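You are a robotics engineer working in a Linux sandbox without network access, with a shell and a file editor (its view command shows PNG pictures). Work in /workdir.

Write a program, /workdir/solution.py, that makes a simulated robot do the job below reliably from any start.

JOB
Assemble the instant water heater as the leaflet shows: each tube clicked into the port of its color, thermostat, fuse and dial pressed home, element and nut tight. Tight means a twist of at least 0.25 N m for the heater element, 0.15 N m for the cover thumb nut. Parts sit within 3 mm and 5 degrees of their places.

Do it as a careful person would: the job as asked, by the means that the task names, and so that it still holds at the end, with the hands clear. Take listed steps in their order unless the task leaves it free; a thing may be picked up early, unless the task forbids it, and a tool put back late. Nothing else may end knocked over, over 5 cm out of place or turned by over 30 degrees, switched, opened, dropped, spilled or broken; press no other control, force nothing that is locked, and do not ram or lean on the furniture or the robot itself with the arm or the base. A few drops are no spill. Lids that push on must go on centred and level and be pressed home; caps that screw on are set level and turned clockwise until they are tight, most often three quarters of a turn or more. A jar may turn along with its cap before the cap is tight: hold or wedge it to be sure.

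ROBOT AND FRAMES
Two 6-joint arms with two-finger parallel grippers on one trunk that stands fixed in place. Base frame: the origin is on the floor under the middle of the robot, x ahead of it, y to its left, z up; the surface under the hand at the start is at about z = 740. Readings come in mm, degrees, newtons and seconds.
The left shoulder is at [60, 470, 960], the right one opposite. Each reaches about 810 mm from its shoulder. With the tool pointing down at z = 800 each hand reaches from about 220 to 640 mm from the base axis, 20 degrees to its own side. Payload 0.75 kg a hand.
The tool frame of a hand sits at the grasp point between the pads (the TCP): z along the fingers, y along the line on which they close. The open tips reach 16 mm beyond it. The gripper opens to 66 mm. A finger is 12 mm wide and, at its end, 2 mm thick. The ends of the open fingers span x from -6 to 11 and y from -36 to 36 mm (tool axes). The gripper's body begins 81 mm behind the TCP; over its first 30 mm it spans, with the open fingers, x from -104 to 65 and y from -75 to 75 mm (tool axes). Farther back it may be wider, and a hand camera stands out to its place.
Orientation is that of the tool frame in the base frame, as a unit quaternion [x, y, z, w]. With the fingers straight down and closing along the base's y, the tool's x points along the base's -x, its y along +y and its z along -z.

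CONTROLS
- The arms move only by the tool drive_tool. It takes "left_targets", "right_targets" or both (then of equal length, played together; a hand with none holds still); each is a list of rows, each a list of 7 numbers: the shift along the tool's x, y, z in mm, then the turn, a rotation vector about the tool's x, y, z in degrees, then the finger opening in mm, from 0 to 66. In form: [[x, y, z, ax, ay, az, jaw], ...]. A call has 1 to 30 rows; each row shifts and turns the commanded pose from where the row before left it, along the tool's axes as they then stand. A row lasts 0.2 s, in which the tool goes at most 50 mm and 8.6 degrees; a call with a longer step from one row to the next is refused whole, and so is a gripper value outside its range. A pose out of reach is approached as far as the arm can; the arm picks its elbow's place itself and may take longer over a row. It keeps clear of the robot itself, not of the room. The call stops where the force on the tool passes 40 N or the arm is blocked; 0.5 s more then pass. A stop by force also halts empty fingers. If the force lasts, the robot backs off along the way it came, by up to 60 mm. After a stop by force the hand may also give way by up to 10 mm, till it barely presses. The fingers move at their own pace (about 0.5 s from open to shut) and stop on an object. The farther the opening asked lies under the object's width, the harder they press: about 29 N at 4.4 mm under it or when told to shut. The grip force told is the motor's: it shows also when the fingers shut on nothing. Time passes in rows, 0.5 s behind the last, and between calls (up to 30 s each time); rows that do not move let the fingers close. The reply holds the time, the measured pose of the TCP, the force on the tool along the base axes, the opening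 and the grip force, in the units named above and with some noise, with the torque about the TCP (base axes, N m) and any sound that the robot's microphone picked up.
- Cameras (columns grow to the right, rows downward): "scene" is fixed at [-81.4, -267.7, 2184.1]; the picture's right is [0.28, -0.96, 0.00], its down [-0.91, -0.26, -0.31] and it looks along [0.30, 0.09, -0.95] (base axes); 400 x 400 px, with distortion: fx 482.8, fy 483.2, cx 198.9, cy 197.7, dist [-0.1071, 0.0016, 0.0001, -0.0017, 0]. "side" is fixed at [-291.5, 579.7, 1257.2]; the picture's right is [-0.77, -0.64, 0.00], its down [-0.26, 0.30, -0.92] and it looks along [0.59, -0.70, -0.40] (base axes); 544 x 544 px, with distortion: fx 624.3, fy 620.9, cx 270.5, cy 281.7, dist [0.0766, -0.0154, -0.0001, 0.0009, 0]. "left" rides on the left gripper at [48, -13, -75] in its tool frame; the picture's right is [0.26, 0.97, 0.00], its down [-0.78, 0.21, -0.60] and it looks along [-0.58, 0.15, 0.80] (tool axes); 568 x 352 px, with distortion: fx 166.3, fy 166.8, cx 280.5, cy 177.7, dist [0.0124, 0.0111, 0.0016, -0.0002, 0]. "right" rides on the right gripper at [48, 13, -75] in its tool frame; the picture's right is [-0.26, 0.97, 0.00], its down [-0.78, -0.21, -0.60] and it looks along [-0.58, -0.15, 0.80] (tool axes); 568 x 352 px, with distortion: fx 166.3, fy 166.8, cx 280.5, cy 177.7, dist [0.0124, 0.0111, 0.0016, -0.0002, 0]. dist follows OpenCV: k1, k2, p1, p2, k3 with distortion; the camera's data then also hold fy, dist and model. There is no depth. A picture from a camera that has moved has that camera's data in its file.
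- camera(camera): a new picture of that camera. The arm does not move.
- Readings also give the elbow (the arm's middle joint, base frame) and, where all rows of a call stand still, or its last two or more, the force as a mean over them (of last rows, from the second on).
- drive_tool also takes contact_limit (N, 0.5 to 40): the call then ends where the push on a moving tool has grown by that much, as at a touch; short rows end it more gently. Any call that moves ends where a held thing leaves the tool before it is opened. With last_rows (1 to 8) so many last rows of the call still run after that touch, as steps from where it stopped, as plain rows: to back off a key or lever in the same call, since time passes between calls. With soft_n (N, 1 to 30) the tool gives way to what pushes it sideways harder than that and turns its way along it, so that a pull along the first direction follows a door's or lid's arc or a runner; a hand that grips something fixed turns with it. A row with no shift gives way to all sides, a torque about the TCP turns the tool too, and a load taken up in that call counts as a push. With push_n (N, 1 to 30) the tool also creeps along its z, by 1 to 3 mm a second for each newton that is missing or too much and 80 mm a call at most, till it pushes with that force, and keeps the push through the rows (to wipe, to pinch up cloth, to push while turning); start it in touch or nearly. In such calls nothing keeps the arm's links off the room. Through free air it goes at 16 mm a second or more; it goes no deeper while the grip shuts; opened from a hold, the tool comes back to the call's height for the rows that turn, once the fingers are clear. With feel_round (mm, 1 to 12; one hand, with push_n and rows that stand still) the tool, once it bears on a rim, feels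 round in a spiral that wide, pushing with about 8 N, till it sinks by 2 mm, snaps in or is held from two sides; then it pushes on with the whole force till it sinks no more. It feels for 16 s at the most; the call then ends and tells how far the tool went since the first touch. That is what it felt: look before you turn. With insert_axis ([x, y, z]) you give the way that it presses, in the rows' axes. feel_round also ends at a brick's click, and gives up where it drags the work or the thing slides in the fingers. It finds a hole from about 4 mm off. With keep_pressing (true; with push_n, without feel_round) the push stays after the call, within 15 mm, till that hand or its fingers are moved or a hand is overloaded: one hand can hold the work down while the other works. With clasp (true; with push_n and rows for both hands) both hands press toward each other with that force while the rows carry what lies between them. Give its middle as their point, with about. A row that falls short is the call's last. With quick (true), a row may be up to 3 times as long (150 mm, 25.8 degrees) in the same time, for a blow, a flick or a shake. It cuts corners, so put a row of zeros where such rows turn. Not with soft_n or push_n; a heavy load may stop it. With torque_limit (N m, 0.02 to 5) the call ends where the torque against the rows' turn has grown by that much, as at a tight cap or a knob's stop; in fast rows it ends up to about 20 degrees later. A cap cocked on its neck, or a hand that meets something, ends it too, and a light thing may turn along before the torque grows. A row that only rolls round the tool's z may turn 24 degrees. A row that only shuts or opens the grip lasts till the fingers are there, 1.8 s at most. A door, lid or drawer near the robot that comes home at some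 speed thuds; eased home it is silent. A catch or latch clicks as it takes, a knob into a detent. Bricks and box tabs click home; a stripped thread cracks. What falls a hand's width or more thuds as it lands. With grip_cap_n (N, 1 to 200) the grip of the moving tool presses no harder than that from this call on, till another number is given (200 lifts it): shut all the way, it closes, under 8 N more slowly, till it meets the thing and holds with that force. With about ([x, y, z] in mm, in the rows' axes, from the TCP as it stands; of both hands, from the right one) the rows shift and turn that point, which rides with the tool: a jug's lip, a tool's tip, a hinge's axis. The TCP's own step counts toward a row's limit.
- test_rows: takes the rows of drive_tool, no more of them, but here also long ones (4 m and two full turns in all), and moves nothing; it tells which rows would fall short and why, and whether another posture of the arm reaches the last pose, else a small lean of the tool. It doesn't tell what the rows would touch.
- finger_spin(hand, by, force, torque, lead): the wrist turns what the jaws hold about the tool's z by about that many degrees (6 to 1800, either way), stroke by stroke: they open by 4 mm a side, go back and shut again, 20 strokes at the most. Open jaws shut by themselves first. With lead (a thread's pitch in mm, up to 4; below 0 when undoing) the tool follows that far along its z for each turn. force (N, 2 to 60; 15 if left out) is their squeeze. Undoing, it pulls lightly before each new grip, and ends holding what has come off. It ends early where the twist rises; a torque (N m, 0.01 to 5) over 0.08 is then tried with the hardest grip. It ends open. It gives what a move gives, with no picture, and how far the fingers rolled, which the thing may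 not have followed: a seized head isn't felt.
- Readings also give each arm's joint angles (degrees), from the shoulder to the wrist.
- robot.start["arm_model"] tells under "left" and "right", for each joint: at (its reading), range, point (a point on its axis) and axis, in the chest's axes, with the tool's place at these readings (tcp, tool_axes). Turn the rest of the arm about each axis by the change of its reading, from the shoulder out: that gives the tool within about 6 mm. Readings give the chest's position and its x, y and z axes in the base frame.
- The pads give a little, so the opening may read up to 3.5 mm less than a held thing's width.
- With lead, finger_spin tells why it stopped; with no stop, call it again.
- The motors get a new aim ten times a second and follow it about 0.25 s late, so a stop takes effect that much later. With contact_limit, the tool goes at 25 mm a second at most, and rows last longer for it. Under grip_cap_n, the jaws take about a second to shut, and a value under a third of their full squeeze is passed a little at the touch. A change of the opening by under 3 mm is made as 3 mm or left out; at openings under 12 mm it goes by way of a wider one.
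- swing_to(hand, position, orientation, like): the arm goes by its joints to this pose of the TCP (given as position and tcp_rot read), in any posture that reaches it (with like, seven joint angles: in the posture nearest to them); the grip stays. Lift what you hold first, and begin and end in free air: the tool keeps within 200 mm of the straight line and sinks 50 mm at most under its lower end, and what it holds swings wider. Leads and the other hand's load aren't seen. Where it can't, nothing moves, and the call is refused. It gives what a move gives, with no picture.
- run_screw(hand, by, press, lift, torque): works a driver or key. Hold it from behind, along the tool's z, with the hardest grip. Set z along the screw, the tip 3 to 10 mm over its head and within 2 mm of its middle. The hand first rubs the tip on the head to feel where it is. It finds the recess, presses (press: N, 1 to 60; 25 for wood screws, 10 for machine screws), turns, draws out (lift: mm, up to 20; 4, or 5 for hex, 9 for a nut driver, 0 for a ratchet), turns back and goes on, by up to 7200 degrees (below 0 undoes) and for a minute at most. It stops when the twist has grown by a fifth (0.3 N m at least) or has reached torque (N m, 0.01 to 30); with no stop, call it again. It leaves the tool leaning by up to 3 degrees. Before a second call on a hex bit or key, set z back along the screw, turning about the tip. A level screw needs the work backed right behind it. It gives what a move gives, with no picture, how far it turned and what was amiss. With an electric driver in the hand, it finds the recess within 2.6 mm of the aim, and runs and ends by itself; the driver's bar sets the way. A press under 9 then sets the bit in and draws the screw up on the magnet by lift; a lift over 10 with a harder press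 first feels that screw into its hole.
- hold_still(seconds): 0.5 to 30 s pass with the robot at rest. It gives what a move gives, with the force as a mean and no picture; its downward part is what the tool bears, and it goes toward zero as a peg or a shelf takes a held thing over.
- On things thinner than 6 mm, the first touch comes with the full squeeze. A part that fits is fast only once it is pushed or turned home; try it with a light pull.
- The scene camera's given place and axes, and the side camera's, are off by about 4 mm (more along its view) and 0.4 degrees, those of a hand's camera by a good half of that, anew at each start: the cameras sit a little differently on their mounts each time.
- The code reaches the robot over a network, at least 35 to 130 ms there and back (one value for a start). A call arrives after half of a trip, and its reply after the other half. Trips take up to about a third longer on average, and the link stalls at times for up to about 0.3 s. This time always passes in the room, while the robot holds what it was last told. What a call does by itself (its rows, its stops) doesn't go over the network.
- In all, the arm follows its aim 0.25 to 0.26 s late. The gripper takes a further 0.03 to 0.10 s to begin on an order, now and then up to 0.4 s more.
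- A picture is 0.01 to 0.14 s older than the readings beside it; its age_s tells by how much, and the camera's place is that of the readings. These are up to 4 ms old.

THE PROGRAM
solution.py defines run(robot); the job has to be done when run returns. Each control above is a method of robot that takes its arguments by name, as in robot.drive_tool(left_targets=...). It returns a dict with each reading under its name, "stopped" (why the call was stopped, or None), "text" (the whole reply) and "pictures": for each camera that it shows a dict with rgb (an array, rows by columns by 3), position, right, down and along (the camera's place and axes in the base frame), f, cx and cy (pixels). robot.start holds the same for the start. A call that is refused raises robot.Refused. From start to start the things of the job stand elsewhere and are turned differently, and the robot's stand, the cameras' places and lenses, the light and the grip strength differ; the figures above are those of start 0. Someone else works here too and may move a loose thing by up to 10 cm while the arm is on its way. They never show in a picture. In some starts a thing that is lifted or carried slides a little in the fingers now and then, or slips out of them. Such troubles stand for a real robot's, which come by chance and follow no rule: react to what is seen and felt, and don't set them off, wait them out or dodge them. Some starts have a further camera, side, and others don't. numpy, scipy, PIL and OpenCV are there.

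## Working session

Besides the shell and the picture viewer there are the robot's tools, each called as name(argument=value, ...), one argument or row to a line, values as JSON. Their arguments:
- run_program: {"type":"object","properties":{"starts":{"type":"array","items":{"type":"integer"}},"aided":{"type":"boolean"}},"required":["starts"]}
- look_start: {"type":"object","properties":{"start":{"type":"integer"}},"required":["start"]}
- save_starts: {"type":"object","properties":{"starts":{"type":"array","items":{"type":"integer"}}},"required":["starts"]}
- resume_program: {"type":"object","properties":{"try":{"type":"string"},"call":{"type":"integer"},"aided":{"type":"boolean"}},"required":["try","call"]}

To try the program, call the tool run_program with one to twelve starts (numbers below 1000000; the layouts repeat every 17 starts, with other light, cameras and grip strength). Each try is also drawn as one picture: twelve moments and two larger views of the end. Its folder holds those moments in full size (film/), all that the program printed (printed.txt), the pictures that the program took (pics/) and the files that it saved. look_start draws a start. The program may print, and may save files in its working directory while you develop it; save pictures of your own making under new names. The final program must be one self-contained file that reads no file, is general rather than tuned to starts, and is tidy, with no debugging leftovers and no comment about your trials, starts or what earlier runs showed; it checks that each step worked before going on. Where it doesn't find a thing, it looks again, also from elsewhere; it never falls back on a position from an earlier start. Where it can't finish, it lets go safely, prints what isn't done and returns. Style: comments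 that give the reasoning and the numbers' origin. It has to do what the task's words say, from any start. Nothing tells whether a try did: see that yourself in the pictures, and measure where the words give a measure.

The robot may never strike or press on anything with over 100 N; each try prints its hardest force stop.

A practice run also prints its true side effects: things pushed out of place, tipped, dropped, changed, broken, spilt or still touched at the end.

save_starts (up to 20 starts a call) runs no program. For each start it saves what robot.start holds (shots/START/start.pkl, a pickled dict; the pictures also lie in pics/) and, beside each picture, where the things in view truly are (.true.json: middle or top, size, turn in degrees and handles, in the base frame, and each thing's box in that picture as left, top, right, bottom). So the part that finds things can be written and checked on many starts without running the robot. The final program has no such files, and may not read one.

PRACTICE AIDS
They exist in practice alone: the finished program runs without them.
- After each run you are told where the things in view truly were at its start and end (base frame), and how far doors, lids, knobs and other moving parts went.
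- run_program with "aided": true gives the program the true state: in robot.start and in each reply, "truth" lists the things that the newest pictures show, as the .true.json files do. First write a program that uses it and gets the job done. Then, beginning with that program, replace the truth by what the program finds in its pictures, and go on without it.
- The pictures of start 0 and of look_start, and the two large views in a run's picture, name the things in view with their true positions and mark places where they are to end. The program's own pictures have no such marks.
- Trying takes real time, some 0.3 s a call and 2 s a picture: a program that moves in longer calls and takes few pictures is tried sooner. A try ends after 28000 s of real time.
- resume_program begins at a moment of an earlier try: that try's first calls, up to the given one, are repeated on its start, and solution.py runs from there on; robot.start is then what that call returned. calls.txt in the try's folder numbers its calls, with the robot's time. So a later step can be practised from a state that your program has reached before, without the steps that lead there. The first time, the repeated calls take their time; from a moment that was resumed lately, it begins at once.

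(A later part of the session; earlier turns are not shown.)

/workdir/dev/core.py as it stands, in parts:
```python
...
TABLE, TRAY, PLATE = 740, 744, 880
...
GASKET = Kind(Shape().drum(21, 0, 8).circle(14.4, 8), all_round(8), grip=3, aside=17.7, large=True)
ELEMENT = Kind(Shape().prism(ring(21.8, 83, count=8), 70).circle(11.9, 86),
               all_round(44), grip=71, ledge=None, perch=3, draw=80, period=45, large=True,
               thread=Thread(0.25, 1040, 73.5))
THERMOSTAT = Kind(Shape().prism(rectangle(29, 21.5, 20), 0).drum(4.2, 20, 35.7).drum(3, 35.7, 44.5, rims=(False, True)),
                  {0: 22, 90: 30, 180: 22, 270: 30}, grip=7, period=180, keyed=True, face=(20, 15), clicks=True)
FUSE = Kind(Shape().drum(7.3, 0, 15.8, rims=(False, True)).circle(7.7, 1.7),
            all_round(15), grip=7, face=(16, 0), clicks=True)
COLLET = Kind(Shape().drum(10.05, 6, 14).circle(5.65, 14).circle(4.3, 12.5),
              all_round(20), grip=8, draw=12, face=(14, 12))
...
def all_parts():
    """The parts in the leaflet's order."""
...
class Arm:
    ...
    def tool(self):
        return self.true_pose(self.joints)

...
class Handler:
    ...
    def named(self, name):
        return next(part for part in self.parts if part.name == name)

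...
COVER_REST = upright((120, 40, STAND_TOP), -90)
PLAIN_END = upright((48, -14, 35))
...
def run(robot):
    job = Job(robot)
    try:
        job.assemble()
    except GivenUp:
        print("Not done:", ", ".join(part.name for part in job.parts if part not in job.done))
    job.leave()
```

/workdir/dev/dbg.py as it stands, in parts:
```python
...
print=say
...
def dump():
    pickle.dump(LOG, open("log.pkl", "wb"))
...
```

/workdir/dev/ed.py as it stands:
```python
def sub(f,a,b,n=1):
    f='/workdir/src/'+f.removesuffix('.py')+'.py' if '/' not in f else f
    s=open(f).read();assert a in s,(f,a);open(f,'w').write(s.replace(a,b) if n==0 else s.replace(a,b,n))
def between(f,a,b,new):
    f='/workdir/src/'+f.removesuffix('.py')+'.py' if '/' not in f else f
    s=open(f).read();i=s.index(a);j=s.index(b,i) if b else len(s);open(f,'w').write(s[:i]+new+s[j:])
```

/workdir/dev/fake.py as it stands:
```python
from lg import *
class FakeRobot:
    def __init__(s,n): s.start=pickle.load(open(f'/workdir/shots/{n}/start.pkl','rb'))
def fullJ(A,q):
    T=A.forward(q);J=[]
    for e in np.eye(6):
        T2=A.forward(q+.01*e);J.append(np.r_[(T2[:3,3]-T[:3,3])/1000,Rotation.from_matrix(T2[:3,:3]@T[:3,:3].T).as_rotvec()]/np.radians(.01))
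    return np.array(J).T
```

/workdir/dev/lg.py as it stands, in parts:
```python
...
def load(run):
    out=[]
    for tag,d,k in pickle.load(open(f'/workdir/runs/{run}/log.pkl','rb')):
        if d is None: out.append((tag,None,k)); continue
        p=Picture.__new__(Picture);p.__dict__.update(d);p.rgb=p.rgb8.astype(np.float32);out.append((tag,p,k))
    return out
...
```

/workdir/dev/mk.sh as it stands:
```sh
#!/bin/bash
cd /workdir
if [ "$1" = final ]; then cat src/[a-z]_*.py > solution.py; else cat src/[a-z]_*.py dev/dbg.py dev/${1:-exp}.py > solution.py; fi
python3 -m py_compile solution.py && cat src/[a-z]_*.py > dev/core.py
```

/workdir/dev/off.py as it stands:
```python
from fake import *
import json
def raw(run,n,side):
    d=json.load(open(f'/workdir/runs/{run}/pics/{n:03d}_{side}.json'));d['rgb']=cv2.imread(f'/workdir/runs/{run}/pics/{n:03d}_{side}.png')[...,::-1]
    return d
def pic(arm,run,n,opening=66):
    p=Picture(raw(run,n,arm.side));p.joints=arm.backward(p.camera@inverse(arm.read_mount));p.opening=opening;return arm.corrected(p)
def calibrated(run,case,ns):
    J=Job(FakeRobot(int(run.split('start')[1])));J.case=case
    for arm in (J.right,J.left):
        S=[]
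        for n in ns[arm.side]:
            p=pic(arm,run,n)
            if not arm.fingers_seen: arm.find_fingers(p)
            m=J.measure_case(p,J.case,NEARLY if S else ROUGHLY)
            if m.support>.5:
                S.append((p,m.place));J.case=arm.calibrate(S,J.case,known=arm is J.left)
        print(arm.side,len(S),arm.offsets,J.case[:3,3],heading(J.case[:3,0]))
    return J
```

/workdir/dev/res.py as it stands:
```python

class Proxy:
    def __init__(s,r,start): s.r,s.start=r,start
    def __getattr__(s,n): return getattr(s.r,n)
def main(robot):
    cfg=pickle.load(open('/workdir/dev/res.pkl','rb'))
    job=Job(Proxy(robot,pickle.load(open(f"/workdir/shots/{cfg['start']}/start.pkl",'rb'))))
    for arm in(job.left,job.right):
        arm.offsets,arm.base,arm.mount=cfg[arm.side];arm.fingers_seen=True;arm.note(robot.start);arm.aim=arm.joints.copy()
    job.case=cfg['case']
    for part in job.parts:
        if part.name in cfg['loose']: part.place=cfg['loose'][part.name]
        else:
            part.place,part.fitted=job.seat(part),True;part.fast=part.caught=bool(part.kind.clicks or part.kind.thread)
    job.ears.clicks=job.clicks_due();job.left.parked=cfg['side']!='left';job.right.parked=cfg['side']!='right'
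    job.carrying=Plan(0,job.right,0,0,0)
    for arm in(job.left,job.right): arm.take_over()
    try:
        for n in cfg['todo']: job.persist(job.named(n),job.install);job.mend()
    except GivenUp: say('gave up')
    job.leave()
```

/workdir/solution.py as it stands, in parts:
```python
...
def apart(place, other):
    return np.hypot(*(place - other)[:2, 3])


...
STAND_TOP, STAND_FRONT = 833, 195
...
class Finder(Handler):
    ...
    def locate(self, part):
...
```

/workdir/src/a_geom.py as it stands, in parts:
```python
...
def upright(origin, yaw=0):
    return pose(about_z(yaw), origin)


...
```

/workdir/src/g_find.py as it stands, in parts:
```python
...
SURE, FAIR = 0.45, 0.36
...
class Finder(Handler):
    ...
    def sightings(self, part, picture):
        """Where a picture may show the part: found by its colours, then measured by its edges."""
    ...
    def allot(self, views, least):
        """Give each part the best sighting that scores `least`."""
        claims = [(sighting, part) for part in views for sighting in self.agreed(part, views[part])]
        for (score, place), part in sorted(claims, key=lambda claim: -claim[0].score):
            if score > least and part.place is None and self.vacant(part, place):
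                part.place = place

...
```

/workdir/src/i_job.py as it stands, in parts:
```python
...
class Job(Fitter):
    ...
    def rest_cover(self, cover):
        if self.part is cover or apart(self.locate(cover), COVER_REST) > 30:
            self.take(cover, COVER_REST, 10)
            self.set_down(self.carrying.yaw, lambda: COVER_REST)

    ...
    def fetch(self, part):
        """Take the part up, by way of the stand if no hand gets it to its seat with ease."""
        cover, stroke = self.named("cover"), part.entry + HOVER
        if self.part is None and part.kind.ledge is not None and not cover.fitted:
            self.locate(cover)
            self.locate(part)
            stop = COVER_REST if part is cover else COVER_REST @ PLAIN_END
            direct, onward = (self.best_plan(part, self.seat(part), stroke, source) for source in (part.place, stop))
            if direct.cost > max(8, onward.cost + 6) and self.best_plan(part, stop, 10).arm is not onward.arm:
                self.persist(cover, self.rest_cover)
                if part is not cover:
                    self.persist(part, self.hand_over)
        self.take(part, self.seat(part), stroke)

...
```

```bash
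cd /workdir/dev; cat > mkres2.py <<'E'
from off import *
def make(run,case,ns,over,fitted,side,todo,places={},lost={}):
    J=calibrated(run,case,ns);views={p:{} for p in J.parts if p.name not in fitted}
    for s,n in over:
        arm=getattr(J,s);p=pic(arm,run,n);z=p.tool[:3,2];p.spot=(p.tool[:3,3]+z*(TRAY-p.tool[2,3])/z[2])[:2];p.reach=210
        for part in views: views[part][p]=J.sightings(part,p)
    J.allot(views,FAIR)
    cfg=dict(start=int(run.split('start')[1]),side=side,case=J.case,todo=todo,lost=lost)
    cfg['loose']={p.name:places.get(p.name,p.place) for p in views}
    for k,v in cfg['loose'].items(): print(k,None if v is None else v[:3,3])
    for a in (J.left,J.right): cfg[a.side]=(a.offsets,a.base,a.mount)
    pickle.dump(cfg,open(f'res{cfg["start"]}.pkl','wb'))
if sys.argv[1]=='53':
    make('039_start53',upright((415,-111,880),float(sys.argv[2])),dict(right=[12,15,19,22,24],left=[29,31,34,37,39]),[('right',n) for n in (43,46,49,52)]+[('left',n) for n in (56,59,61,64)],[], 'right',['gasket','element','thermostat'],
         places={'cover':COVER_REST,'gasket':COVER_REST@PLAIN_END})
else:
    make('039_start58',upright((453,-33,880),-17),dict(right=[22,25,28,32,35,37],left=[42,44,47,50,52]),[('right',n) for n in (56,59,62,64)],[p.name for p in all_parts() if p.kind in (GASKET,ELEMENT,THERMOSTAT,FUSE,COLLET)],'right',['cover','thumb nut'],lost={'cover':np.array([370,-47,900.])})
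E
python3 - <<'E'
import json
d=json.load(open('/workdir/shots/53/pics/000_scene.true.json'))
for t in (d if isinstance(d,list) else d[[k for k in d if isinstance(d[k],list)][0]]): print(t['name'],t.get('centre'),t.get('yaw'))
s=open('res.py').read()
s=s.replace("pickle.load(open('/workdir/dev/res.pkl','rb'))","pickle.load(open('/workdir/dev/res%d.pkl'%WHICH,'rb'))").replace("    job.ears.clicks=","    for n,w in cfg.get('lost',{}).items(): job.named(n).place,job.named(n).last_seen=None,w\n    job.ears.clicks=")
open('res53.py','w').write("\nWHICH=53"+s);open('res58.py','w').write("\nWHICH=58"+s)
E
cd ..; dev/mk.sh res53; cd dev; python3 mkres2.py 58
```

```text
instant heater case [415.0, -111.0, 839.0] 23.0
heater gasket [368.0, 210.0, 748.0] -85.0
port collet [413.0, -337.0, 751.0] -93.0
port collet [410.0, -407.0, 751.0] -93.0
port collet [407.0, -477.0, 751.0] -93.0
wiring cover [563.0, 157.0, 768.0] -85.0
heater element [385.0, 71.0, 790.0] -85.0
thermostat [379.0, 140.0, 766.0] -85.0
thermal fuse [443.0, 216.0, 752.0] -85.0
cover thumb nut [332.0, -353.0, 750.0] -93.0
thermostat dial [328.0, -453.0, 751.0] -93.0
blue inlet tube [513.0, -341.0, 794.0] -93.0
white vent tube [510.0, -411.0, 794.0] -93.0
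red outlet tube [507.0, -481.0, 794.0] -93.0
tube tray [430.0, -408.0, 757.0] -93.0
heater tray [479.0, 149.0, 778.0] -85.0
right 6 [-0.    0.07 -0.3   2.42  1.18 -2.59] [444.71 -26.01 880.  ] -16.19899285158186
left 5 [ 0.75 -0.15  0.12 -0.79  1.41  1.5 ] [444.71 -26.01 880.  ] -16.200406488704054
cover None
thumb nut [ 326.65 -320.74  744.  ]
dial [ 336.99 -420.79  744.  ]
blue tube [ 503.95 -281.5   744.  ]
white tube [ 511.29 -351.34  744.  ]
red tube [ 519.1  -421.87  744.  ]
```

```bash
cd /workdir/dev; python3 mkres2.py 53 23
```

```text
right 5 [ 0.   -0.04  0.39 -4.34 -0.14  1.07] [ 422.34 -121.95  880.  ] 21.38077139089273
left 5 [-2.55  0.37 -0.05  5.11  0.32  0.8 ] [ 422.34 -121.95  880.  ] 21.38275481335893
gasket [106.  -8. 868.]
element [394.93  62.23 747.  ]
thermostat [389.97 129.77 744.  ]
fuse [455.16 205.43 744.  ]
collet for the blue port [ 404.1  -487.95  744.  ]
collet for the white port [ 408.58 -418.35  744.  ]
collet for the red port [ 414.82 -347.47  744.  ]
cover [120.  40. 833.]
thumb nut [ 333.58 -362.81  744.  ]
dial [ 325.73 -463.62  744.  ]
blue tube [ 515.93 -356.51  744.  ]
white tube [ 510.46 -426.41  744.  ]
red tube [ 504.07 -495.35  744.  ]
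```

resume_program(
  try="039_start53",
  call=132,
)

```text
start 53: the program ran to its end; ended at 870 s after 371 calls; force stops 0; side effects: inst cover is still touched; picture: runs/041_start53/film.png
truly, at the start (base frame, mm): instant heater case middle [415.0, -111.0, 839.0], turned 23.0 degrees; heater gasket middle [368.0, 210.0, 748.0], turned -85.0 degrees; port collet middle [413.0, -337.0, 751.0], turned -93.0 degrees; port collet middle [410.0, -407.0, 751.0], turned -93.0 degrees; port collet middle [407.0, -477.0, 751.0], turned -93.0 degrees; wiring cover middle [563.0, 157.0, 768.0], turned -85.0 degrees; heater element middle [385.0, 71.0, 790.0], turned -85.0 degrees; thermostat middle [379.0, 140.0, 766.0], turned -85.0 degrees; thermal fuse middle [443.0, 216.0, 752.0], turned -85.0 degrees; cover thumb nut middle [332.0, -353.0, 750.0], turned -93.0 degrees; thermostat dial middle [328.0, -453.0, 751.0], turned -93.0 degrees; blue inlet tube middle [513.0, -341.0, 794.0], turned -93.0 degrees; white vent tube middle [510.0, -411.0, 794.0], turned -93.0 degrees; red outlet tube middle [507.0, -481.0, 794.0], turned -93.0 degrees; tube tray middle [430.0, -408.0, 757.0], turned -93.0 degrees; heater tray middle [479.0, 149.0, 778.0], turned -85.0 degrees
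truly, at the end (base frame, mm): instant heater case middle [415.0, -111.0, 839.0], turned 22.0 degrees; heater gasket middle [379.0, -148.0, 883.0], turned -165.0 degrees; port collet middle [413.0, -337.0, 751.0], turned -93.0 degrees; port collet middle [410.0, -407.0, 751.0], turned -93.0 degrees; port collet middle [407.0, -477.0, 751.0], turned -93.0 degrees; wiring cover middle [109.0, 53.0, 857.0], turned -88.0 degrees; heater element middle [379.0, -148.0, 861.0], turned -102.0 degrees; thermostat middle [465.0, -96.0, 902.0], turned -157.0 degrees; thermal fuse middle [442.0, 216.0, 752.0], turned -85.0 degrees; cover thumb nut middle [332.0, -353.0, 750.0], turned -93.0 degrees; thermostat dial middle [328.0, -453.0, 751.0], turned -93.0 degrees; blue inlet tube middle [513.0, -341.0, 794.0], turned -93.0 degrees; white vent tube middle [510.0, -411.0, 794.0], turned -93.0 degrees; red outlet tube middle [507.0, -481.0, 794.0], turned -93.0 degrees; tube tray middle [430.0, -408.0, 757.0], turned -93.0 degrees; heater tray middle [478.0, 149.0, 778.0], turned -85.0 degrees
```

```bash
cd /workdir; cat runs/041_start53/say.txt; dev/mk.sh res58; ls runs | tail -3
```

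```text
   t 281  ['install', 'put_in', 'fetch', 'take', 'pick', 'straddle', 'ss', 'see_standing']
Trouble: the gasket is not where it was seen.
gas:r0+0.1
ele:r15+t1102
the:r0+c039_start72
039_start73
041_start53
```

resume_program(
  try="039_start58",
  call=837,
)

```text
start 58: the program ran to its end; ended at 2019 s after 378 calls; force stops 2, the hardest at 40 N; side effects: none; picture: runs/042_start58/film.png
truly, at the start (base frame, mm): instant heater case middle [453.0, -33.0, 839.0], turned -17.0 degrees; heater gasket middle [326.0, 286.0, 748.0], turned -89.0 degrees; port collet middle [408.0, -298.0, 751.0], turned -85.0 degrees; port collet middle [415.0, -368.0, 751.0], turned -85.0 degrees; port collet middle [421.0, -438.0, 751.0], turned -85.0 degrees; wiring cover middle [517.0, 219.0, 768.0], turned -89.0 degrees; heater element middle [332.0, 146.0, 790.0], turned -89.0 degrees; thermostat middle [332.0, 216.0, 766.0], turned -89.0 degrees; thermal fuse middle [401.0, 287.0, 752.0], turned -89.0 degrees; cover thumb nut middle [330.0, -326.0, 750.0], turned -85.0 degrees; thermostat dial middle [340.0, -425.0, 751.0], turned -85.0 degrees; blue inlet tube middle [508.0, -289.0, 794.0], turned -85.0 degrees; white vent tube middle [514.0, -359.0, 794.0], turned -85.0 degrees; red outlet tube middle [521.0, -428.0, 794.0], turned -85.0 degrees; heater tray middle [432.0, 218.0, 778.0], turned -89.0 degrees; tube tray middle [435.0, -366.0, 757.0], turned -85.0 degrees
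truly, at the end (base frame, mm): instant heater case middle [453.0, -33.0, 839.0], turned -17.0 degrees; heater gasket middle [402.0, -39.0, 883.0], turned 148.0 degrees; port collet middle [468.0, 13.0, 892.0], turned 21.0 degrees; port collet middle [520.0, -4.0, 892.0], turned -65.0 degrees; port collet middle [415.0, 29.0, 892.0], turned 128.0 degrees; wiring cover middle [448.0, -52.0, 903.0], turned -18.0 degrees; heater element middle [402.0, -39.0, 861.0], turned -124.0 degrees; thermostat middle [501.0, -53.0, 902.0], turned 163.0 degrees; thermal fuse middle [490.0, -90.0, 887.0], turned -133.0 degrees; cover thumb nut middle [453.0, -54.0, 934.0], turned -96.0 degrees; thermostat dial middle [339.0, -425.0, 751.0], turned -85.0 degrees; blue inlet tube middle [508.0, -290.0, 794.0], turned -85.0 degrees; white vent tube middle [514.0, -359.0, 794.0], turned -85.0 degrees; red outlet tube middle [521.0, -429.0, 794.0], turned -85.0 degrees; tube tray middle [435.0, -366.0, 757.0], turned -85.0 degrees; heater tray middle [431.0, 218.0, 778.0], turned -89.0 degrees
```

```bash
cd /workdir; cat runs/042_start58/say.txt
```

```text
cov:r6+0.1
thu:r6+t2238
```

```bash
cd /workdir/dev; python3 - <<'E'
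from ed import *
sub('i_job','''        if self.part is None and part.kind.ledge is not None and not cover.fitted:
            self.locate(cover)
            self.locate(part)
''','''        if (self.part is None and part.kind.ledge is not None and not cover.fitted
                and self.locate(part)[0, 3] > STAND_FRONT):
''')
E
cd ..; sed -n 36,52p src/i_job.py; dev/mk.sh final; python3 dev/lint.py solution.py; diff old/solution_039.py solution.py
```

```text
            self.set_down(self.carrying.yaw, lambda: COVER_REST)

    def hand_over(self, part):
        cover = self.named("cover")
        self.take(part, self.locate(cover) @ PLAIN_END, 10)
        self.set_down(self.carrying.yaw, lambda: cover.place @ PLAIN_END,
                      lambda picture: self.see_standing(picture, cover, 8))

    def fetch(self, part):
        """Take the part up, by way of the stand if no hand gets it to its seat with ease."""
        cover, stroke = self.named("cover"), part.entry + HOVER
        if (self.part is None and part.kind.ledge is not None and not cover.fitted
                and self.locate(part)[0, 3] > STAND_FRONT):
            stop = COVER_REST if part is cover else COVER_REST @ PLAIN_END
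            direct, onward = (self.best_plan(part, self.seat(part), stroke, source) for source in (part.place, stop))
            if direct.cost > max(8, onward.cost + 6) and self.best_plan(part, stop, 10).arm is not onward.arm:
                self.persist(cover, self.rest_cover)
unused [] []
long []
71a72,76
> def slant(place):
>     """How far a pose is from upright."""
>     return np.degrees(np.arccos(np.clip(place[2, 2], -1, 1)))
> 
> 
872a878
> ASKEW = 6                                  # a part that slants more does not stand on its foot; the arm errs by less
1124c1130
<         if feel and kind.ledge is not None:
---
>         if feel and kind.ledge is not None and slant(part.place) < ASKEW:
1251c1257,1259
<         for place, middle, half, top in ((self.case, 0, (86, 66), 0), (cover.place, -6, (81, 43), 35)):
---
>         # Beside the case the cover's boss is 43 mm off the wall at least; any nearer, it hangs over the edge.
>         plate = np.add((86, 66), 30 if part is cover else 0)
>         for place, middle, half, top in ((self.case, 0, plate, 0), (cover.place, -6, (81, 43), 35)):
1279,1280c1287,1291
<             found.append(Sighting(match.support * colour_score(kind.shape, part.colour, picture, match.place),
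<                                   upright((*match.place[:2, 3], place[2, 3]), heading(match.place[:3, 0]))))
---
>             seen = upright((*match.place[:2, 3], place[2, 3]), heading(match.place[:3, 0]))
>             dropped = self.dropped_cover(picture, place, match) if kind is COVER else None
>             if dropped:
>                 match, seen = dropped, dropped.place
>             found.append(Sighting(match.support * colour_score(kind.shape, part.colour, picture, match.place), seen))
1282a1294,1303
>     def dropped_cover(self, picture, guess, match):
>         """A cover that slipped from the fingers may lie across other things or hang over an edge.
>         If the picture shows that, its measurement; `match` is the one made for a cover that stands."""
>         if match.support < 0.8 and colour_score(COVER.shape, None, picture, guess) > FAIR:
>             starts = [(0, 0, z, *tilt, 0) for z in (0, 20) for tilt in ((15, 0), (-15, 0), (0, 15), (0, -15))]
>             match = measure_widely(COVER.shape, guess, (15, 15, 20, 20, 20, 10), [picture], starts,
>                                    pivot=upright((0, 0, COVER.top)), spans=(9, 6, 4, 3, 2, 1.5))
>         if match.support > 0.7 and (slant(match.place) > ASKEW or (match.place - guess)[2, 3] > 10):
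>             return match
> 
1334a1356
>         cover = self.named("cover")
1335a1358,1361
>             # What is missed on the loose cover may have been left behind when someone moved that.
>             if (part.last_seen is not None and cover.place is not None and not cover.fitted
>                     and apart(upright(part.last_seen), cover.place) < 90):
>                 self.find([cover], cover.place[:3, 3])
1736,1738c1762,1763
<         if self.part is None and part.kind.ledge is not None and not cover.fitted:
<             self.locate(cover)
<             self.locate(part)
---
>         if (self.part is None and part.kind.ledge is not None and not cover.fitted
>                 and self.locate(part)[0, 3] > STAND_FRONT):
1859c1884,1885
<             origin = self.part.place
---
>             hung = self.part.kind is COVER and slant(self.part.place) > ASKEW
>             origin = COVER_REST if hung else self.part.place
```

```bash
cd /workdir/dev; python3 - <<'E'
from ed import *
sub('i_job','''        if (self.part is None and part.kind.ledge is not None and not cover.fitted
                and self.locate(part)[0, 3] > STAND_FRONT):
''','''        if self.part is None and part.kind.ledge is not None and not cover.fitted:
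            self.locate(cover)
            self.locate(part)
''')
sub('i_job','''        if self.part is cover or apart(self.locate(cover), COVER_REST) > 30:
''','''        """Bring the cover to its rest, unless it is there or would bury a part that was left behind."""
        free = all(part is cover or part.place is None or apart(part.place, COVER_REST) > 110 for part in self.parts)
        if self.part is cover or (apart(self.locate(cover), COVER_REST) > 30 and free):
''')
E
cd ..; dev/mk.sh final; python3 dev/lint.py solution.py; sed -n 32,60p src/i_job.py; cp solution.py old/solution_043.py; cp -r src old/src_043
```

```text
unused [] []
long []

    def rest_cover(self, cover):
        """Bring the cover to its rest, unless it is there or would bury a part that was left behind."""
        free = all(part is cover or part.place is None or apart(part.place, COVER_REST) > 110 for part in self.parts)
        if self.part is cover or (apart(self.locate(cover), COVER_REST) > 30 and free):
            self.take(cover, COVER_REST, 10)
            self.set_down(self.carrying.yaw, lambda: COVER_REST)

    def hand_over(self, part):
        cover = self.named("cover")
        self.take(part, self.locate(cover) @ PLAIN_END, 10)
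        self.set_down(self.carrying.yaw, lambda: cover.place @ PLAIN_END,
                      lambda picture: self.see_standing(picture, cover, 8))

    def fetch(self, part):
        """Take the part up, by way of the stand if no hand gets it to its seat with ease."""
        cover, stroke = self.named("cover"), part.entry + HOVER
        if self.part is None and part.kind.ledge is not None and not cover.fitted:
            self.locate(cover)
            self.locate(part)
            stop = COVER_REST if part is cover else COVER_REST @ PLAIN_END
            direct, onward = (self.best_plan(part, self.seat(part), stroke, source) for source in (part.place, stop))
            if direct.cost > max(8, onward.cost + 6) and self.best_plan(part, stop, 10).arm is not onward.arm:
                self.persist(cover, self.rest_cover)
                if part is not cover:
                    self.persist(part, self.hand_over)
        self.take(part, self.seat(part), stroke)

    def put_in(self, part):
```

run_program(
  starts=[49,57,61,62,63,64,65,66,67,68],
)

```text
start 49: the program ran to its end; ended at 1906 s after 1121 calls; force stops 1, the hardest at 41 N; side effects: none; picture: runs/043_start49/film.png
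truly, at the start (base frame, mm): instant heater case middle [461.0, -131.0, 839.0], turned 158.0 degrees; heater gasket middle [318.0, 213.0, 748.0], turned -93.0 degrees; port collet middle [407.0, -371.0, 751.0], turned -91.0 degrees; port collet middle [406.0, -441.0, 751.0], turned -91.0 degrees; port collet middle [405.0, -511.0, 751.0], turned -91.0 degrees; wiring cover middle [504.0, 133.0, 768.0], turned -93.0 degrees; heater element middle [315.0, 73.0, 790.0], turned -93.0 degrees; thermostat middle [319.0, 143.0, 766.0], turned -93.0 degrees; thermal fuse middle [393.0, 209.0, 752.0], turned -93.0 degrees; cover thumb nut middle [327.0, -390.0, 750.0], turned -91.0 degrees; thermostat dial middle [325.0, -490.0, 751.0], turned -91.0 degrees; blue inlet tube middle [507.0, -372.0, 794.0], turned -91.0 degrees; white vent tube middle [506.0, -442.0, 794.0], turned -91.0 degrees; red outlet tube middle [505.0, -512.0, 794.0], turned -91.0 degrees; heater tray middle [419.0, 138.0, 778.0], turned -93.0 degrees; tube tray middle [426.0, -442.0, 757.0], turned -91.0 degrees
truly, at the end (base frame, mm): instant heater case middle [462.0, -131.0, 839.0], turned 158.0 degrees; heater gasket middle [512.0, -130.0, 883.0], turned 180.0 degrees; port collet middle [444.0, -175.0, 892.0], turned -141.0 degrees; port collet middle [495.0, -196.0, 892.0], turned -149.0 degrees; port collet middle [393.0, -155.0, 892.0], turned 27.0 degrees; wiring cover middle [469.0, -112.0, 903.0], turned 156.0 degrees; heater element middle [513.0, -130.0, 861.0], turned -141.0 degrees; thermostat middle [416.0, -106.0, 902.0], turned 158.0 degrees; thermal fuse middle [430.0, -71.0, 887.0], turned -149.0 degrees; cover thumb nut middle [464.0, -110.0, 934.0], turned -84.0 degrees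; thermostat dial middle [416.0, -106.0, 922.0], turned -36.0 degrees; blue inlet tube middle [495.0, -196.0, 929.0], turned -65.0 degrees; white vent tube middle [444.0, -175.0, 929.0], turned -61.0 degrees; red outlet tube middle [393.0, -155.0, 929.0], turned -40.0 degrees; tube tray middle [428.0, -441.0, 757.0], turned -91.0 degrees; heater tray middle [419.0, 138.0, 778.0], turned -93.0 degrees

start 57: the program ran to its end; ended at 1978 s after 1129 calls; force stops 1, the hardest at 40 N; side effects: none; picture: runs/043_start57/film.png
truly, at the start (base frame, mm): instant heater case middle [441.0, -134.0, 839.0], turned 115.0 degrees; heater gasket middle [374.0, 208.0, 748.0], turned -95.0 degrees; port collet middle [394.0, -357.0, 751.0], turned -88.0 degrees; port collet middle [396.0, -427.0, 751.0], turned -88.0 degrees; port collet middle [398.0, -497.0, 751.0], turned -88.0 degrees; wiring cover middle [558.0, 121.0, 768.0], turned -95.0 degrees; heater element middle [367.0, 68.0, 790.0], turned -95.0 degrees; thermostat middle [373.0, 137.0, 766.0], turned -95.0 degrees; thermal fuse middle [449.0, 201.0, 752.0], turned -95.0 degrees; cover thumb nut middle [314.0, -379.0, 750.0], turned -88.0 degrees; thermostat dial middle [317.0, -479.0, 751.0], turned -88.0 degrees; blue inlet tube middle [494.0, -354.0, 794.0], turned -88.0 degrees; white vent tube middle [496.0, -424.0, 794.0], turned -88.0 degrees; red outlet tube middle [498.0, -494.0, 794.0], turned -88.0 degrees; tube tray middle [416.0, -426.0, 757.0], turned -88.0 degrees
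truly, at the end (base frame, mm): instant heater case middle [441.0, -136.0, 839.0], turned 115.0 degrees; heater gasket middle [479.0, -170.0, 883.0], turned 163.0 degrees; port collet middle [375.0, -106.0, 892.0], turned 49.0 degrees; port collet middle [420.0, -206.0, 892.0], turned -155.0 degrees; port collet middle [398.0, -156.0, 892.0], turned 31.0 degrees; wiring cover middle [460.0, -127.0, 903.0], turned 117.0 degrees; heater element middle [479.0, -170.0, 861.0], turned -101.0 degrees; thermostat middle [424.0, -86.0, 902.0], turned -64.0 degrees; thermal fuse middle [458.0, -71.0, 887.0], turned 167.0 degrees; cover thumb nut middle [457.0, -122.0, 934.0], turned -75.0 degrees; thermostat dial middle [424.0, -86.0, 922.0], turned 8.0 degrees; blue inlet tube middle [420.0, -206.0, 929.0], turned -63.0 degrees; white vent tube middle [397.0, -156.0, 929.0], turned -41.0 degrees; red outlet tube middle [374.0, -106.0, 929.0], turned -34.0 degrees; tube tray middle [416.0, -426.0, 757.0], turned -88.0 degrees; heater tray middle [472.0, 128.0, 778.0], turned -95.0 degrees

start 61: the program ran to its end; ended at 2102 s after 1218 calls; force stops 1, the hardest at 40 N; side effects: none; picture: runs/043_start61/film.png
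truly, at the start (base frame, mm): instant heater case middle [413.0, -127.0, 839.0], turned -114.0 degrees; heater gasket middle [310.0, 195.0, 748.0], turned -85.0 degrees; port collet middle [418.0, -331.0, 751.0], turned -90.0 degrees; port collet middle [418.0, -401.0, 751.0], turned -90.0 degrees; port collet middle [419.0, -471.0, 751.0], turned -90.0 degrees; wiring cover middle [505.0, 142.0, 768.0], turned -85.0 degrees; heater element middle [327.0, 56.0, 790.0], turned -85.0 degrees; thermostat middle [321.0, 126.0, 766.0], turned -85.0 degrees; thermal fuse middle [384.0, 202.0, 752.0], turned -85.0 degrees; cover thumb nut middle [338.0, -352.0, 750.0], turned -90.0 degrees; thermostat dial middle [339.0, -452.0, 751.0], turned -90.0 degrees; blue inlet tube middle [518.0, -330.0, 794.0], turned -90.0 degrees; white vent tube middle [518.0, -400.0, 794.0], turned -90.0 degrees; red outlet tube middle [519.0, -470.0, 794.0], turned -90.0 degrees; tube tray middle [438.0, -401.0, 757.0], turned -90.0 degrees; heater tray middle [420.0, 135.0, 778.0], turned -85.0 degrees
truly, at the end (base frame, mm): instant heater case middle [412.0, -124.0, 839.0], turned -115.0 degrees; heater gasket middle [413.0, -73.0, 883.0], turned -169.0 degrees; port collet middle [455.0, -145.0, 892.0], turned 12.0 degrees; port collet middle [432.0, -194.0, 892.0], turned -157.0 degrees; port collet middle [479.0, -94.0, 892.0], turned 18.0 degrees; wiring cover middle [394.0, -115.0, 903.0], turned -115.0 degrees; heater element middle [414.0, -73.0, 861.0], turned -99.0 degrees; thermostat middle [385.0, -169.0, 902.0], turned -114.0 degrees; thermal fuse middle [351.0, -153.0, 887.0], turned 147.0 degrees; cover thumb nut middle [391.0, -121.0, 934.0], turned -87.0 degrees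; thermostat dial middle [385.0, -169.0, 922.0], turned -41.0 degrees; blue inlet tube middle [479.0, -94.0, 929.0], turned -68.0 degrees; white vent tube middle [455.0, -144.0, 929.0], turned -68.0 degrees; red outlet tube middle [432.0, -194.0, 929.0], turned -57.0 degrees; tube tray middle [439.0, -400.0, 757.0], turned -89.0 degrees; heater tray middle [420.0, 134.0, 778.0], turned -85.0 degrees
Trouble: the thermostat does not go into its seat.

start 62: the program ran to its end; ended at 2094 s after 1180 calls; force stops 0; side effects: none; picture: runs/043_start62/film.png
truly, at the start (base frame, mm): instant heater case middle [438.0, -138.0, 839.0], turned 94.0 degrees; heater gasket middle [335.0, 230.0, 748.0], turned -94.0 degrees; port collet middle [421.0, -365.0, 751.0], turned -99.0 degrees; port collet middle [409.0, -434.0, 751.0], turned -99.0 degrees; port collet middle [398.0, -503.0, 751.0], turned -99.0 degrees; wiring cover middle [519.0, 146.0, 768.0], turned -94.0 degrees; heater element middle [329.0, 90.0, 790.0], turned -94.0 degrees; thermostat middle [334.0, 160.0, 766.0], turned -94.0 degrees; thermal fuse middle [409.0, 224.0, 752.0], turned -94.0 degrees; cover thumb nut middle [338.0, -372.0, 750.0], turned -99.0 degrees; thermostat dial middle [322.0, -470.0, 751.0], turned -99.0 degrees; blue inlet tube middle [519.0, -381.0, 794.0], turned -99.0 degrees; white vent tube middle [508.0, -450.0, 794.0], turned -99.0 degrees; red outlet tube middle [497.0, -519.0, 794.0], turned -99.0 degrees; tube tray middle [429.0, -437.0, 757.0], turned -99.0 degrees; heater tray middle [434.0, 152.0, 778.0], turned -94.0 degrees
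truly, at the end (base frame, mm): instant heater case middle [438.0, -140.0, 839.0], turned 93.0 degrees; heater gasket middle [460.0, -186.0, 883.0], turned 154.0 degrees; port collet middle [393.0, -197.0, 892.0], turned -141.0 degrees; port collet middle [387.0, -87.0, 892.0], turned -129.0 degrees; port collet middle [390.0, -142.0, 892.0], turned 26.0 degrees; wiring cover middle [459.0, -138.0, 903.0], turned 92.0 degrees; heater element middle [460.0, -185.0, 861.0], turned -150.0 degrees; thermostat middle [441.0, -87.0, 902.0], turned -87.0 degrees; thermal fuse middle [478.0, -85.0, 887.0], turned 155.0 degrees; cover thumb nut middle [458.0, -133.0, 934.0], turned -76.0 degrees; thermostat dial middle [441.0, -87.0, 922.0], turned -22.0 degrees; blue inlet tube middle [393.0, -197.0, 929.0], turned -85.0 degrees; white vent tube middle [390.0, -142.0, 929.0], turned -52.0 degrees; red outlet tube middle [387.0, -87.0, 929.0], turned -52.0 degrees; tube tray middle [428.0, -437.0, 757.0], turned -99.0 degrees; heater tray middle [434.0, 152.0, 778.0], turned -94.0 degrees
Trouble: stopped in row 7 (left hand): the held thing left the tool; the commanded pose is now the measured one.

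start 63: the program ran to its end; ended at 2436 s after 1442 calls; force stops 1, the hardest at 40 N; side effects: none; picture: runs/043_start63/film.png
truly, at the start (base frame, mm): instant heater case middle [369.0, -122.0, 839.0], turned -114.0 degrees; heater gasket middle [345.0, 223.0, 748.0], turned -89.0 degrees; port collet middle [401.0, -320.0, 751.0], turned -86.0 degrees; port collet middle [406.0, -390.0, 751.0], turned -86.0 degrees; port collet middle [411.0, -460.0, 751.0], turned -86.0 degrees; wiring cover middle [535.0, 155.0, 768.0], turned -89.0 degrees; heater element middle [351.0, 83.0, 790.0], turned -89.0 degrees; thermostat middle [350.0, 153.0, 766.0], turned -89.0 degrees; thermal fuse middle [420.0, 224.0, 752.0], turned -89.0 degrees; cover thumb nut middle [323.0, -346.0, 750.0], turned -86.0 degrees; thermostat dial middle [330.0, -445.0, 751.0], turned -86.0 degrees; blue inlet tube middle [501.0, -313.0, 794.0], turned -86.0 degrees; white vent tube middle [506.0, -383.0, 794.0], turned -86.0 degrees; red outlet tube middle [511.0, -452.0, 794.0], turned -86.0 degrees; heater tray middle [450.0, 154.0, 778.0], turned -89.0 degrees; tube tray middle [426.0, -388.0, 757.0], turned -86.0 degrees
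truly, at the end (base frame, mm): instant heater case middle [368.0, -120.0, 839.0], turned -115.0 degrees; heater gasket middle [370.0, -68.0, 883.0], turned -167.0 degrees; port collet middle [388.0, -190.0, 892.0], turned 27.0 degrees; port collet middle [412.0, -140.0, 892.0], turned -118.0 degrees; port collet middle [435.0, -90.0, 892.0], turned 37.0 degrees; wiring cover middle [351.0, -111.0, 903.0], turned -115.0 degrees; heater element middle [370.0, -69.0, 861.0], turned -111.0 degrees; thermostat middle [342.0, -165.0, 902.0], turned -114.0 degrees; thermal fuse middle [307.0, -148.0, 887.0], turned 127.0 degrees; cover thumb nut middle [348.0, -117.0, 934.0], turned -62.0 degrees; thermostat dial middle [342.0, -165.0, 922.0], turned -37.0 degrees; blue inlet tube middle [435.0, -90.0, 929.0], turned -51.0 degrees; white vent tube middle [412.0, -140.0, 929.0], turned -51.0 degrees; red outlet tube middle [388.0, -190.0, 929.0], turned -46.0 degrees; tube tray middle [426.0, -388.0, 757.0], turned -86.0 degrees; heater tray middle [450.0, 153.0, 778.0], turned -89.0 degrees
Trouble: the gasket is not where it was seen.
Trouble: the thermostat does not go into its seat.
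Trouble: the thermostat does not go into its seat.
Trouble: the thermostat does not go into its seat.

start 64: the program ran to its end; ended at 2111 s after 1212 calls; force stops 1, the hardest at 41 N; side effects: none; picture: runs/043_start64/film.png
truly, at the start (base frame, mm): instant heater case middle [359.0, -79.0, 839.0], turned -97.0 degrees; heater gasket middle [333.0, 235.0, 748.0], turned -84.0 degrees; port collet middle [422.0, -287.0, 751.0], turned -89.0 degrees; port collet middle [423.0, -357.0, 751.0], turned -89.0 degrees; port collet middle [424.0, -427.0, 751.0], turned -89.0 degrees; wiring cover middle [529.0, 187.0, 768.0], turned -84.0 degrees; heater element middle [353.0, 97.0, 790.0], turned -84.0 degrees; thermostat middle [345.0, 166.0, 766.0], turned -84.0 degrees; thermal fuse middle [407.0, 244.0, 752.0], turned -84.0 degrees; cover thumb nut middle [342.0, -308.0, 750.0], turned -89.0 degrees; thermostat dial middle [344.0, -408.0, 751.0], turned -89.0 degrees; blue inlet tube middle [522.0, -285.0, 794.0], turned -89.0 degrees; white vent tube middle [523.0, -355.0, 794.0], turned -89.0 degrees; red outlet tube middle [524.0, -425.0, 794.0], turned -89.0 degrees; tube tray middle [443.0, -356.0, 757.0], turned -89.0 degrees; heater tray middle [445.0, 177.0, 778.0], turned -84.0 degrees
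truly, at the end (base frame, mm): instant heater case middle [357.0, -79.0, 839.0], turned -97.0 degrees; heater gasket middle [342.0, -29.0, 883.0], turned -142.0 degrees; port collet middle [398.0, -139.0, 892.0], turned 32.0 degrees; port collet middle [404.0, -85.0, 892.0], turned -133.0 degrees; port collet middle [411.0, -30.0, 892.0], turned 38.0 degrees; wiring cover middle [337.0, -77.0, 903.0], turned -97.0 degrees; heater element middle [342.0, -30.0, 861.0], turned -90.0 degrees; thermal fuse middle [308.0, -126.0, 887.0], turned 165.0 degrees; cover thumb nut middle [336.0, -83.0, 934.0], turned -92.0 degrees; thermostat dial middle [346.0, -130.0, 922.0], turned -38.0 degrees; blue inlet tube middle [411.0, -30.0, 929.0], turned -49.0 degrees; white vent tube middle [404.0, -84.0, 929.0], turned -49.0 degrees; red outlet tube middle [398.0, -139.0, 929.0], turned -51.0 degrees; tube tray middle [444.0, -357.0, 757.0], turned -89.0 degrees; heater tray middle [444.0, 178.0, 778.0], turned -84.0 degrees; instant water heater leaflet middle [739.0, -303.0, 873.0], turned -90.0 degrees
Trouble: the gasket is not seen in its seat.

start 65: the program ran to its end; ended at 2015 s after 1181 calls; force stops 1, the hardest at 40 N; side effects: none; picture: runs/043_start65/film.png
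truly, at the start (base frame, mm): instant heater case middle [421.0, -114.0, 839.0], turned -105.0 degrees; heater gasket middle [306.0, 233.0, 748.0], turned -90.0 degrees; port collet middle [412.0, -371.0, 751.0], turned -90.0 degrees; port collet middle [412.0, -441.0, 751.0], turned -90.0 degrees; port collet middle [412.0, -511.0, 751.0], turned -90.0 degrees; wiring cover middle [498.0, 148.0, 768.0], turned -80.0 degrees; heater element middle [312.0, 93.0, 790.0], turned -90.0 degrees; thermostat middle [311.0, 163.0, 766.0], turned -90.0 degrees; thermal fuse middle [381.0, 234.0, 752.0], turned -90.0 degrees; cover thumb nut middle [332.0, -391.0, 750.0], turned -90.0 degrees; thermostat dial middle [332.0, -491.0, 751.0], turned -90.0 degrees; blue inlet tube middle [512.0, -371.0, 794.0], turned -90.0 degrees; white vent tube middle [512.0, -441.0, 794.0], turned -90.0 degrees; red outlet tube middle [512.0, -511.0, 794.0], turned -90.0 degrees; tube tray middle [432.0, -441.0, 757.0], turned -90.0 degrees; heater tray middle [411.0, 164.0, 778.0], turned -90.0 degrees
truly, at the end (base frame, mm): instant heater case middle [421.0, -113.0, 839.0], turned -105.0 degrees; heater gasket middle [413.0, -63.0, 883.0], turned 150.0 degrees; port collet middle [453.0, -179.0, 892.0], turned -145.0 degrees; port collet middle [481.0, -72.0, 892.0], turned -47.0 degrees; port collet middle [467.0, -125.0, 892.0], turned 26.0 degrees; wiring cover middle [401.0, -108.0, 903.0], turned -105.0 degrees; heater element middle [413.0, -63.0, 861.0], turned -119.0 degrees; thermostat middle [403.0, -162.0, 902.0], turned -104.0 degrees; thermal fuse middle [366.0, -153.0, 887.0], turned 152.0 degrees; cover thumb nut middle [400.0, -114.0, 934.0], turned -84.0 degrees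; thermostat dial middle [403.0, -162.0, 922.0], turned -31.0 degrees; blue inlet tube middle [481.0, -72.0, 929.0], turned -43.0 degrees; white vent tube middle [467.0, -126.0, 929.0], turned -57.0 degrees; red outlet tube middle [453.0, -179.0, 929.0], turned -43.0 degrees; tube tray middle [431.0, -441.0, 757.0], turned -90.0 degrees; heater tray middle [411.0, 164.0, 778.0], turned -90.0 degrees
Trouble: the fuse does not go into its seat.

start 66: the program ran to its end; ended at 2028 s after 1162 calls; force stops 1, the hardest at 41 N; side effects: none; picture: runs/043_start66/film.png
truly, at the start (base frame, mm): instant heater case middle [461.0, -131.0, 839.0], turned 158.0 degrees; heater gasket middle [318.0, 213.0, 748.0], turned -93.0 degrees; port collet middle [407.0, -371.0, 751.0], turned -91.0 degrees; port collet middle [406.0, -441.0, 751.0], turned -91.0 degrees; port collet middle [405.0, -511.0, 751.0], turned -91.0 degrees; wiring cover middle [504.0, 133.0, 768.0], turned -93.0 degrees; heater element middle [315.0, 73.0, 790.0], turned -93.0 degrees; thermostat middle [319.0, 143.0, 766.0], turned -93.0 degrees; thermal fuse middle [393.0, 209.0, 752.0], turned -93.0 degrees; cover thumb nut middle [327.0, -390.0, 750.0], turned -91.0 degrees; thermostat dial middle [325.0, -490.0, 751.0], turned -91.0 degrees; blue inlet tube middle [507.0, -372.0, 794.0], turned -91.0 degrees; white vent tube middle [506.0, -442.0, 794.0], turned -91.0 degrees; red outlet tube middle [505.0, -512.0, 794.0], turned -91.0 degrees; heater tray middle [419.0, 138.0, 778.0], turned -93.0 degrees; tube tray middle [426.0, -442.0, 757.0], turned -91.0 degrees
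truly, at the end (base frame, mm): instant heater case middle [462.0, -130.0, 839.0], turned 158.0 degrees; heater gasket middle [513.0, -129.0, 883.0], turned 165.0 degrees; port collet middle [445.0, -175.0, 892.0], turned -144.0 degrees; port collet middle [495.0, -195.0, 892.0], turned -161.0 degrees; port collet middle [393.0, -154.0, 892.0], turned 18.0 degrees; wiring cover middle [470.0, -112.0, 903.0], turned 156.0 degrees; heater element middle [513.0, -129.0, 861.0], turned -141.0 degrees; thermostat middle [416.0, -106.0, 902.0], turned 158.0 degrees; thermal fuse middle [430.0, -71.0, 887.0], turned -149.0 degrees; cover thumb nut middle [464.0, -110.0, 934.0], turned -87.0 degrees; thermostat dial middle [416.0, -106.0, 922.0], turned -41.0 degrees; blue inlet tube middle [495.0, -195.0, 929.0], turned -65.0 degrees; white vent tube middle [444.0, -175.0, 929.0], turned -59.0 degrees; red outlet tube middle [393.0, -154.0, 929.0], turned -40.0 degrees; tube tray middle [427.0, -441.0, 757.0], turned -91.0 degrees; heater tray middle [418.0, 137.0, 778.0], turned -93.0 degrees

start 67: the program ran to its end; ended at 2130 s after 1241 calls; force stops 1, the hardest at 40 N; side effects: none; picture: runs/043_start67/film.png
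truly, at the start (base frame, mm): instant heater case middle [375.0, -88.0, 839.0], turned -79.0 degrees; heater gasket middle [308.0, 237.0, 748.0], turned -89.0 degrees; port collet middle [405.0, -353.0, 751.0], turned -87.0 degrees; port collet middle [408.0, -423.0, 751.0], turned -87.0 degrees; port collet middle [411.0, -493.0, 751.0], turned -87.0 degrees; wiring cover middle [499.0, 169.0, 768.0], turned -89.0 degrees; heater element middle [315.0, 97.0, 790.0], turned -89.0 degrees; thermostat middle [314.0, 167.0, 766.0], turned -89.0 degrees; thermal fuse middle [383.0, 238.0, 752.0], turned -89.0 degrees; cover thumb nut middle [326.0, -377.0, 750.0], turned -87.0 degrees; thermostat dial middle [330.0, -476.0, 751.0], turned -87.0 degrees; blue inlet tube middle [504.0, -348.0, 794.0], turned -87.0 degrees; white vent tube middle [508.0, -418.0, 794.0], turned -87.0 degrees; red outlet tube middle [511.0, -488.0, 794.0], turned -87.0 degrees; tube tray middle [428.0, -422.0, 757.0], turned -87.0 degrees; heater tray middle [414.0, 168.0, 778.0], turned -89.0 degrees
truly, at the end (base frame, mm): instant heater case middle [374.0, -87.0, 839.0], turned -78.0 degrees; heater gasket middle [344.0, -45.0, 883.0], turned 162.0 degrees; port collet middle [432.0, -131.0, 892.0], turned -118.0 degrees; port collet middle [421.0, -78.0, 892.0], turned -128.0 degrees; port collet middle [410.0, -24.0, 892.0], turned 55.0 degrees; wiring cover middle [353.0, -91.0, 903.0], turned -76.0 degrees; heater element middle [345.0, -45.0, 861.0], turned -102.0 degrees; thermostat middle [379.0, -139.0, 902.0], turned -78.0 degrees; thermal fuse middle [342.0, -147.0, 887.0], turned 163.0 degrees; cover thumb nut middle [355.0, -97.0, 934.0], turned -65.0 degrees; thermostat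 dial middle [379.0, -139.0, 922.0], turned -3.0 degrees; blue inlet tube middle [410.0, -24.0, 929.0], turned -45.0 degrees; white vent tube middle [421.0, -77.0, 929.0], turned -43.0 degrees; red outlet tube middle [432.0, -131.0, 929.0], turned -45.0 degrees; tube tray middle [428.0, -421.0, 757.0], turned -87.0 degrees; heater tray middle [414.0, 168.0, 778.0], turned -89.0 degrees
Trouble: the thermostat does not go into its seat.

start 68: the program ran to its end; ended at 2092 s after 1237 calls; force stops 1, the hardest at 40 N; side effects: none; picture: runs/043_start68/film.png
truly, at the start (base frame, mm): instant heater case middle [368.0, -94.0, 839.0], turned 16.0 degrees; heater gasket middle [275.0, 240.0, 748.0], turned -79.0 degrees; port collet middle [355.0, -264.0, 751.0], turned -90.0 degrees; port collet middle [355.0, -334.0, 751.0], turned -90.0 degrees; port collet middle [355.0, -404.0, 751.0], turned -90.0 degrees; wiring cover middle [475.0, 209.0, 768.0], turned -79.0 degrees; heater element middle [308.0, 103.0, 790.0], turned -79.0 degrees; thermostat middle [294.0, 172.0, 766.0], turned -79.0 degrees; thermal fuse middle [348.0, 254.0, 752.0], turned -79.0 degrees; cover thumb nut middle [275.0, -284.0, 750.0], turned -90.0 degrees; thermostat dial middle [275.0, -384.0, 751.0], turned -90.0 degrees; blue inlet tube middle [455.0, -264.0, 794.0], turned -90.0 degrees; white vent tube middle [455.0, -334.0, 794.0], turned -90.0 degrees; red outlet tube middle [455.0, -404.0, 794.0], turned -90.0 degrees; tube tray middle [375.0, -334.0, 757.0], turned -90.0 degrees; heater tray middle [392.0, 192.0, 778.0], turned -79.0 degrees
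truly, at the end (base frame, mm): instant heater case middle [369.0, -95.0, 839.0], turned 16.0 degrees; heater gasket middle [329.0, -127.0, 883.0], turned 162.0 degrees; port collet middle [303.0, -64.0, 892.0], turned 59.0 degrees; port collet middle [409.0, -34.0, 892.0], turned -151.0 degrees; port collet middle [356.0, -49.0, 892.0], turned -137.0 degrees; wiring cover middle [374.0, -114.0, 903.0], turned 15.0 degrees; heater element middle [329.0, -127.0, 861.0], turned -94.0 degrees; thermostat middle [420.0, -86.0, 902.0], turned -164.0 degrees; thermal fuse middle [430.0, -122.0, 887.0], turned 102.0 degrees; cover thumb nut middle [380.0, -113.0, 934.0], turned -70.0 degrees; thermostat dial middle [420.0, -86.0, 922.0], turned -61.0 degrees; blue inlet tube middle [303.0, -63.0, 929.0], turned -62.0 degrees; white vent tube middle [356.0, -49.0, 929.0], turned -58.0 degrees; red outlet tube middle [409.0, -34.0, 929.0], turned -58.0 degrees; tube tray middle [376.0, -334.0, 757.0], turned -90.0 degrees; heater tray middle [392.0, 191.0, 778.0], turned -78.0 degrees
Trouble: the dial is not where it was seen.
```

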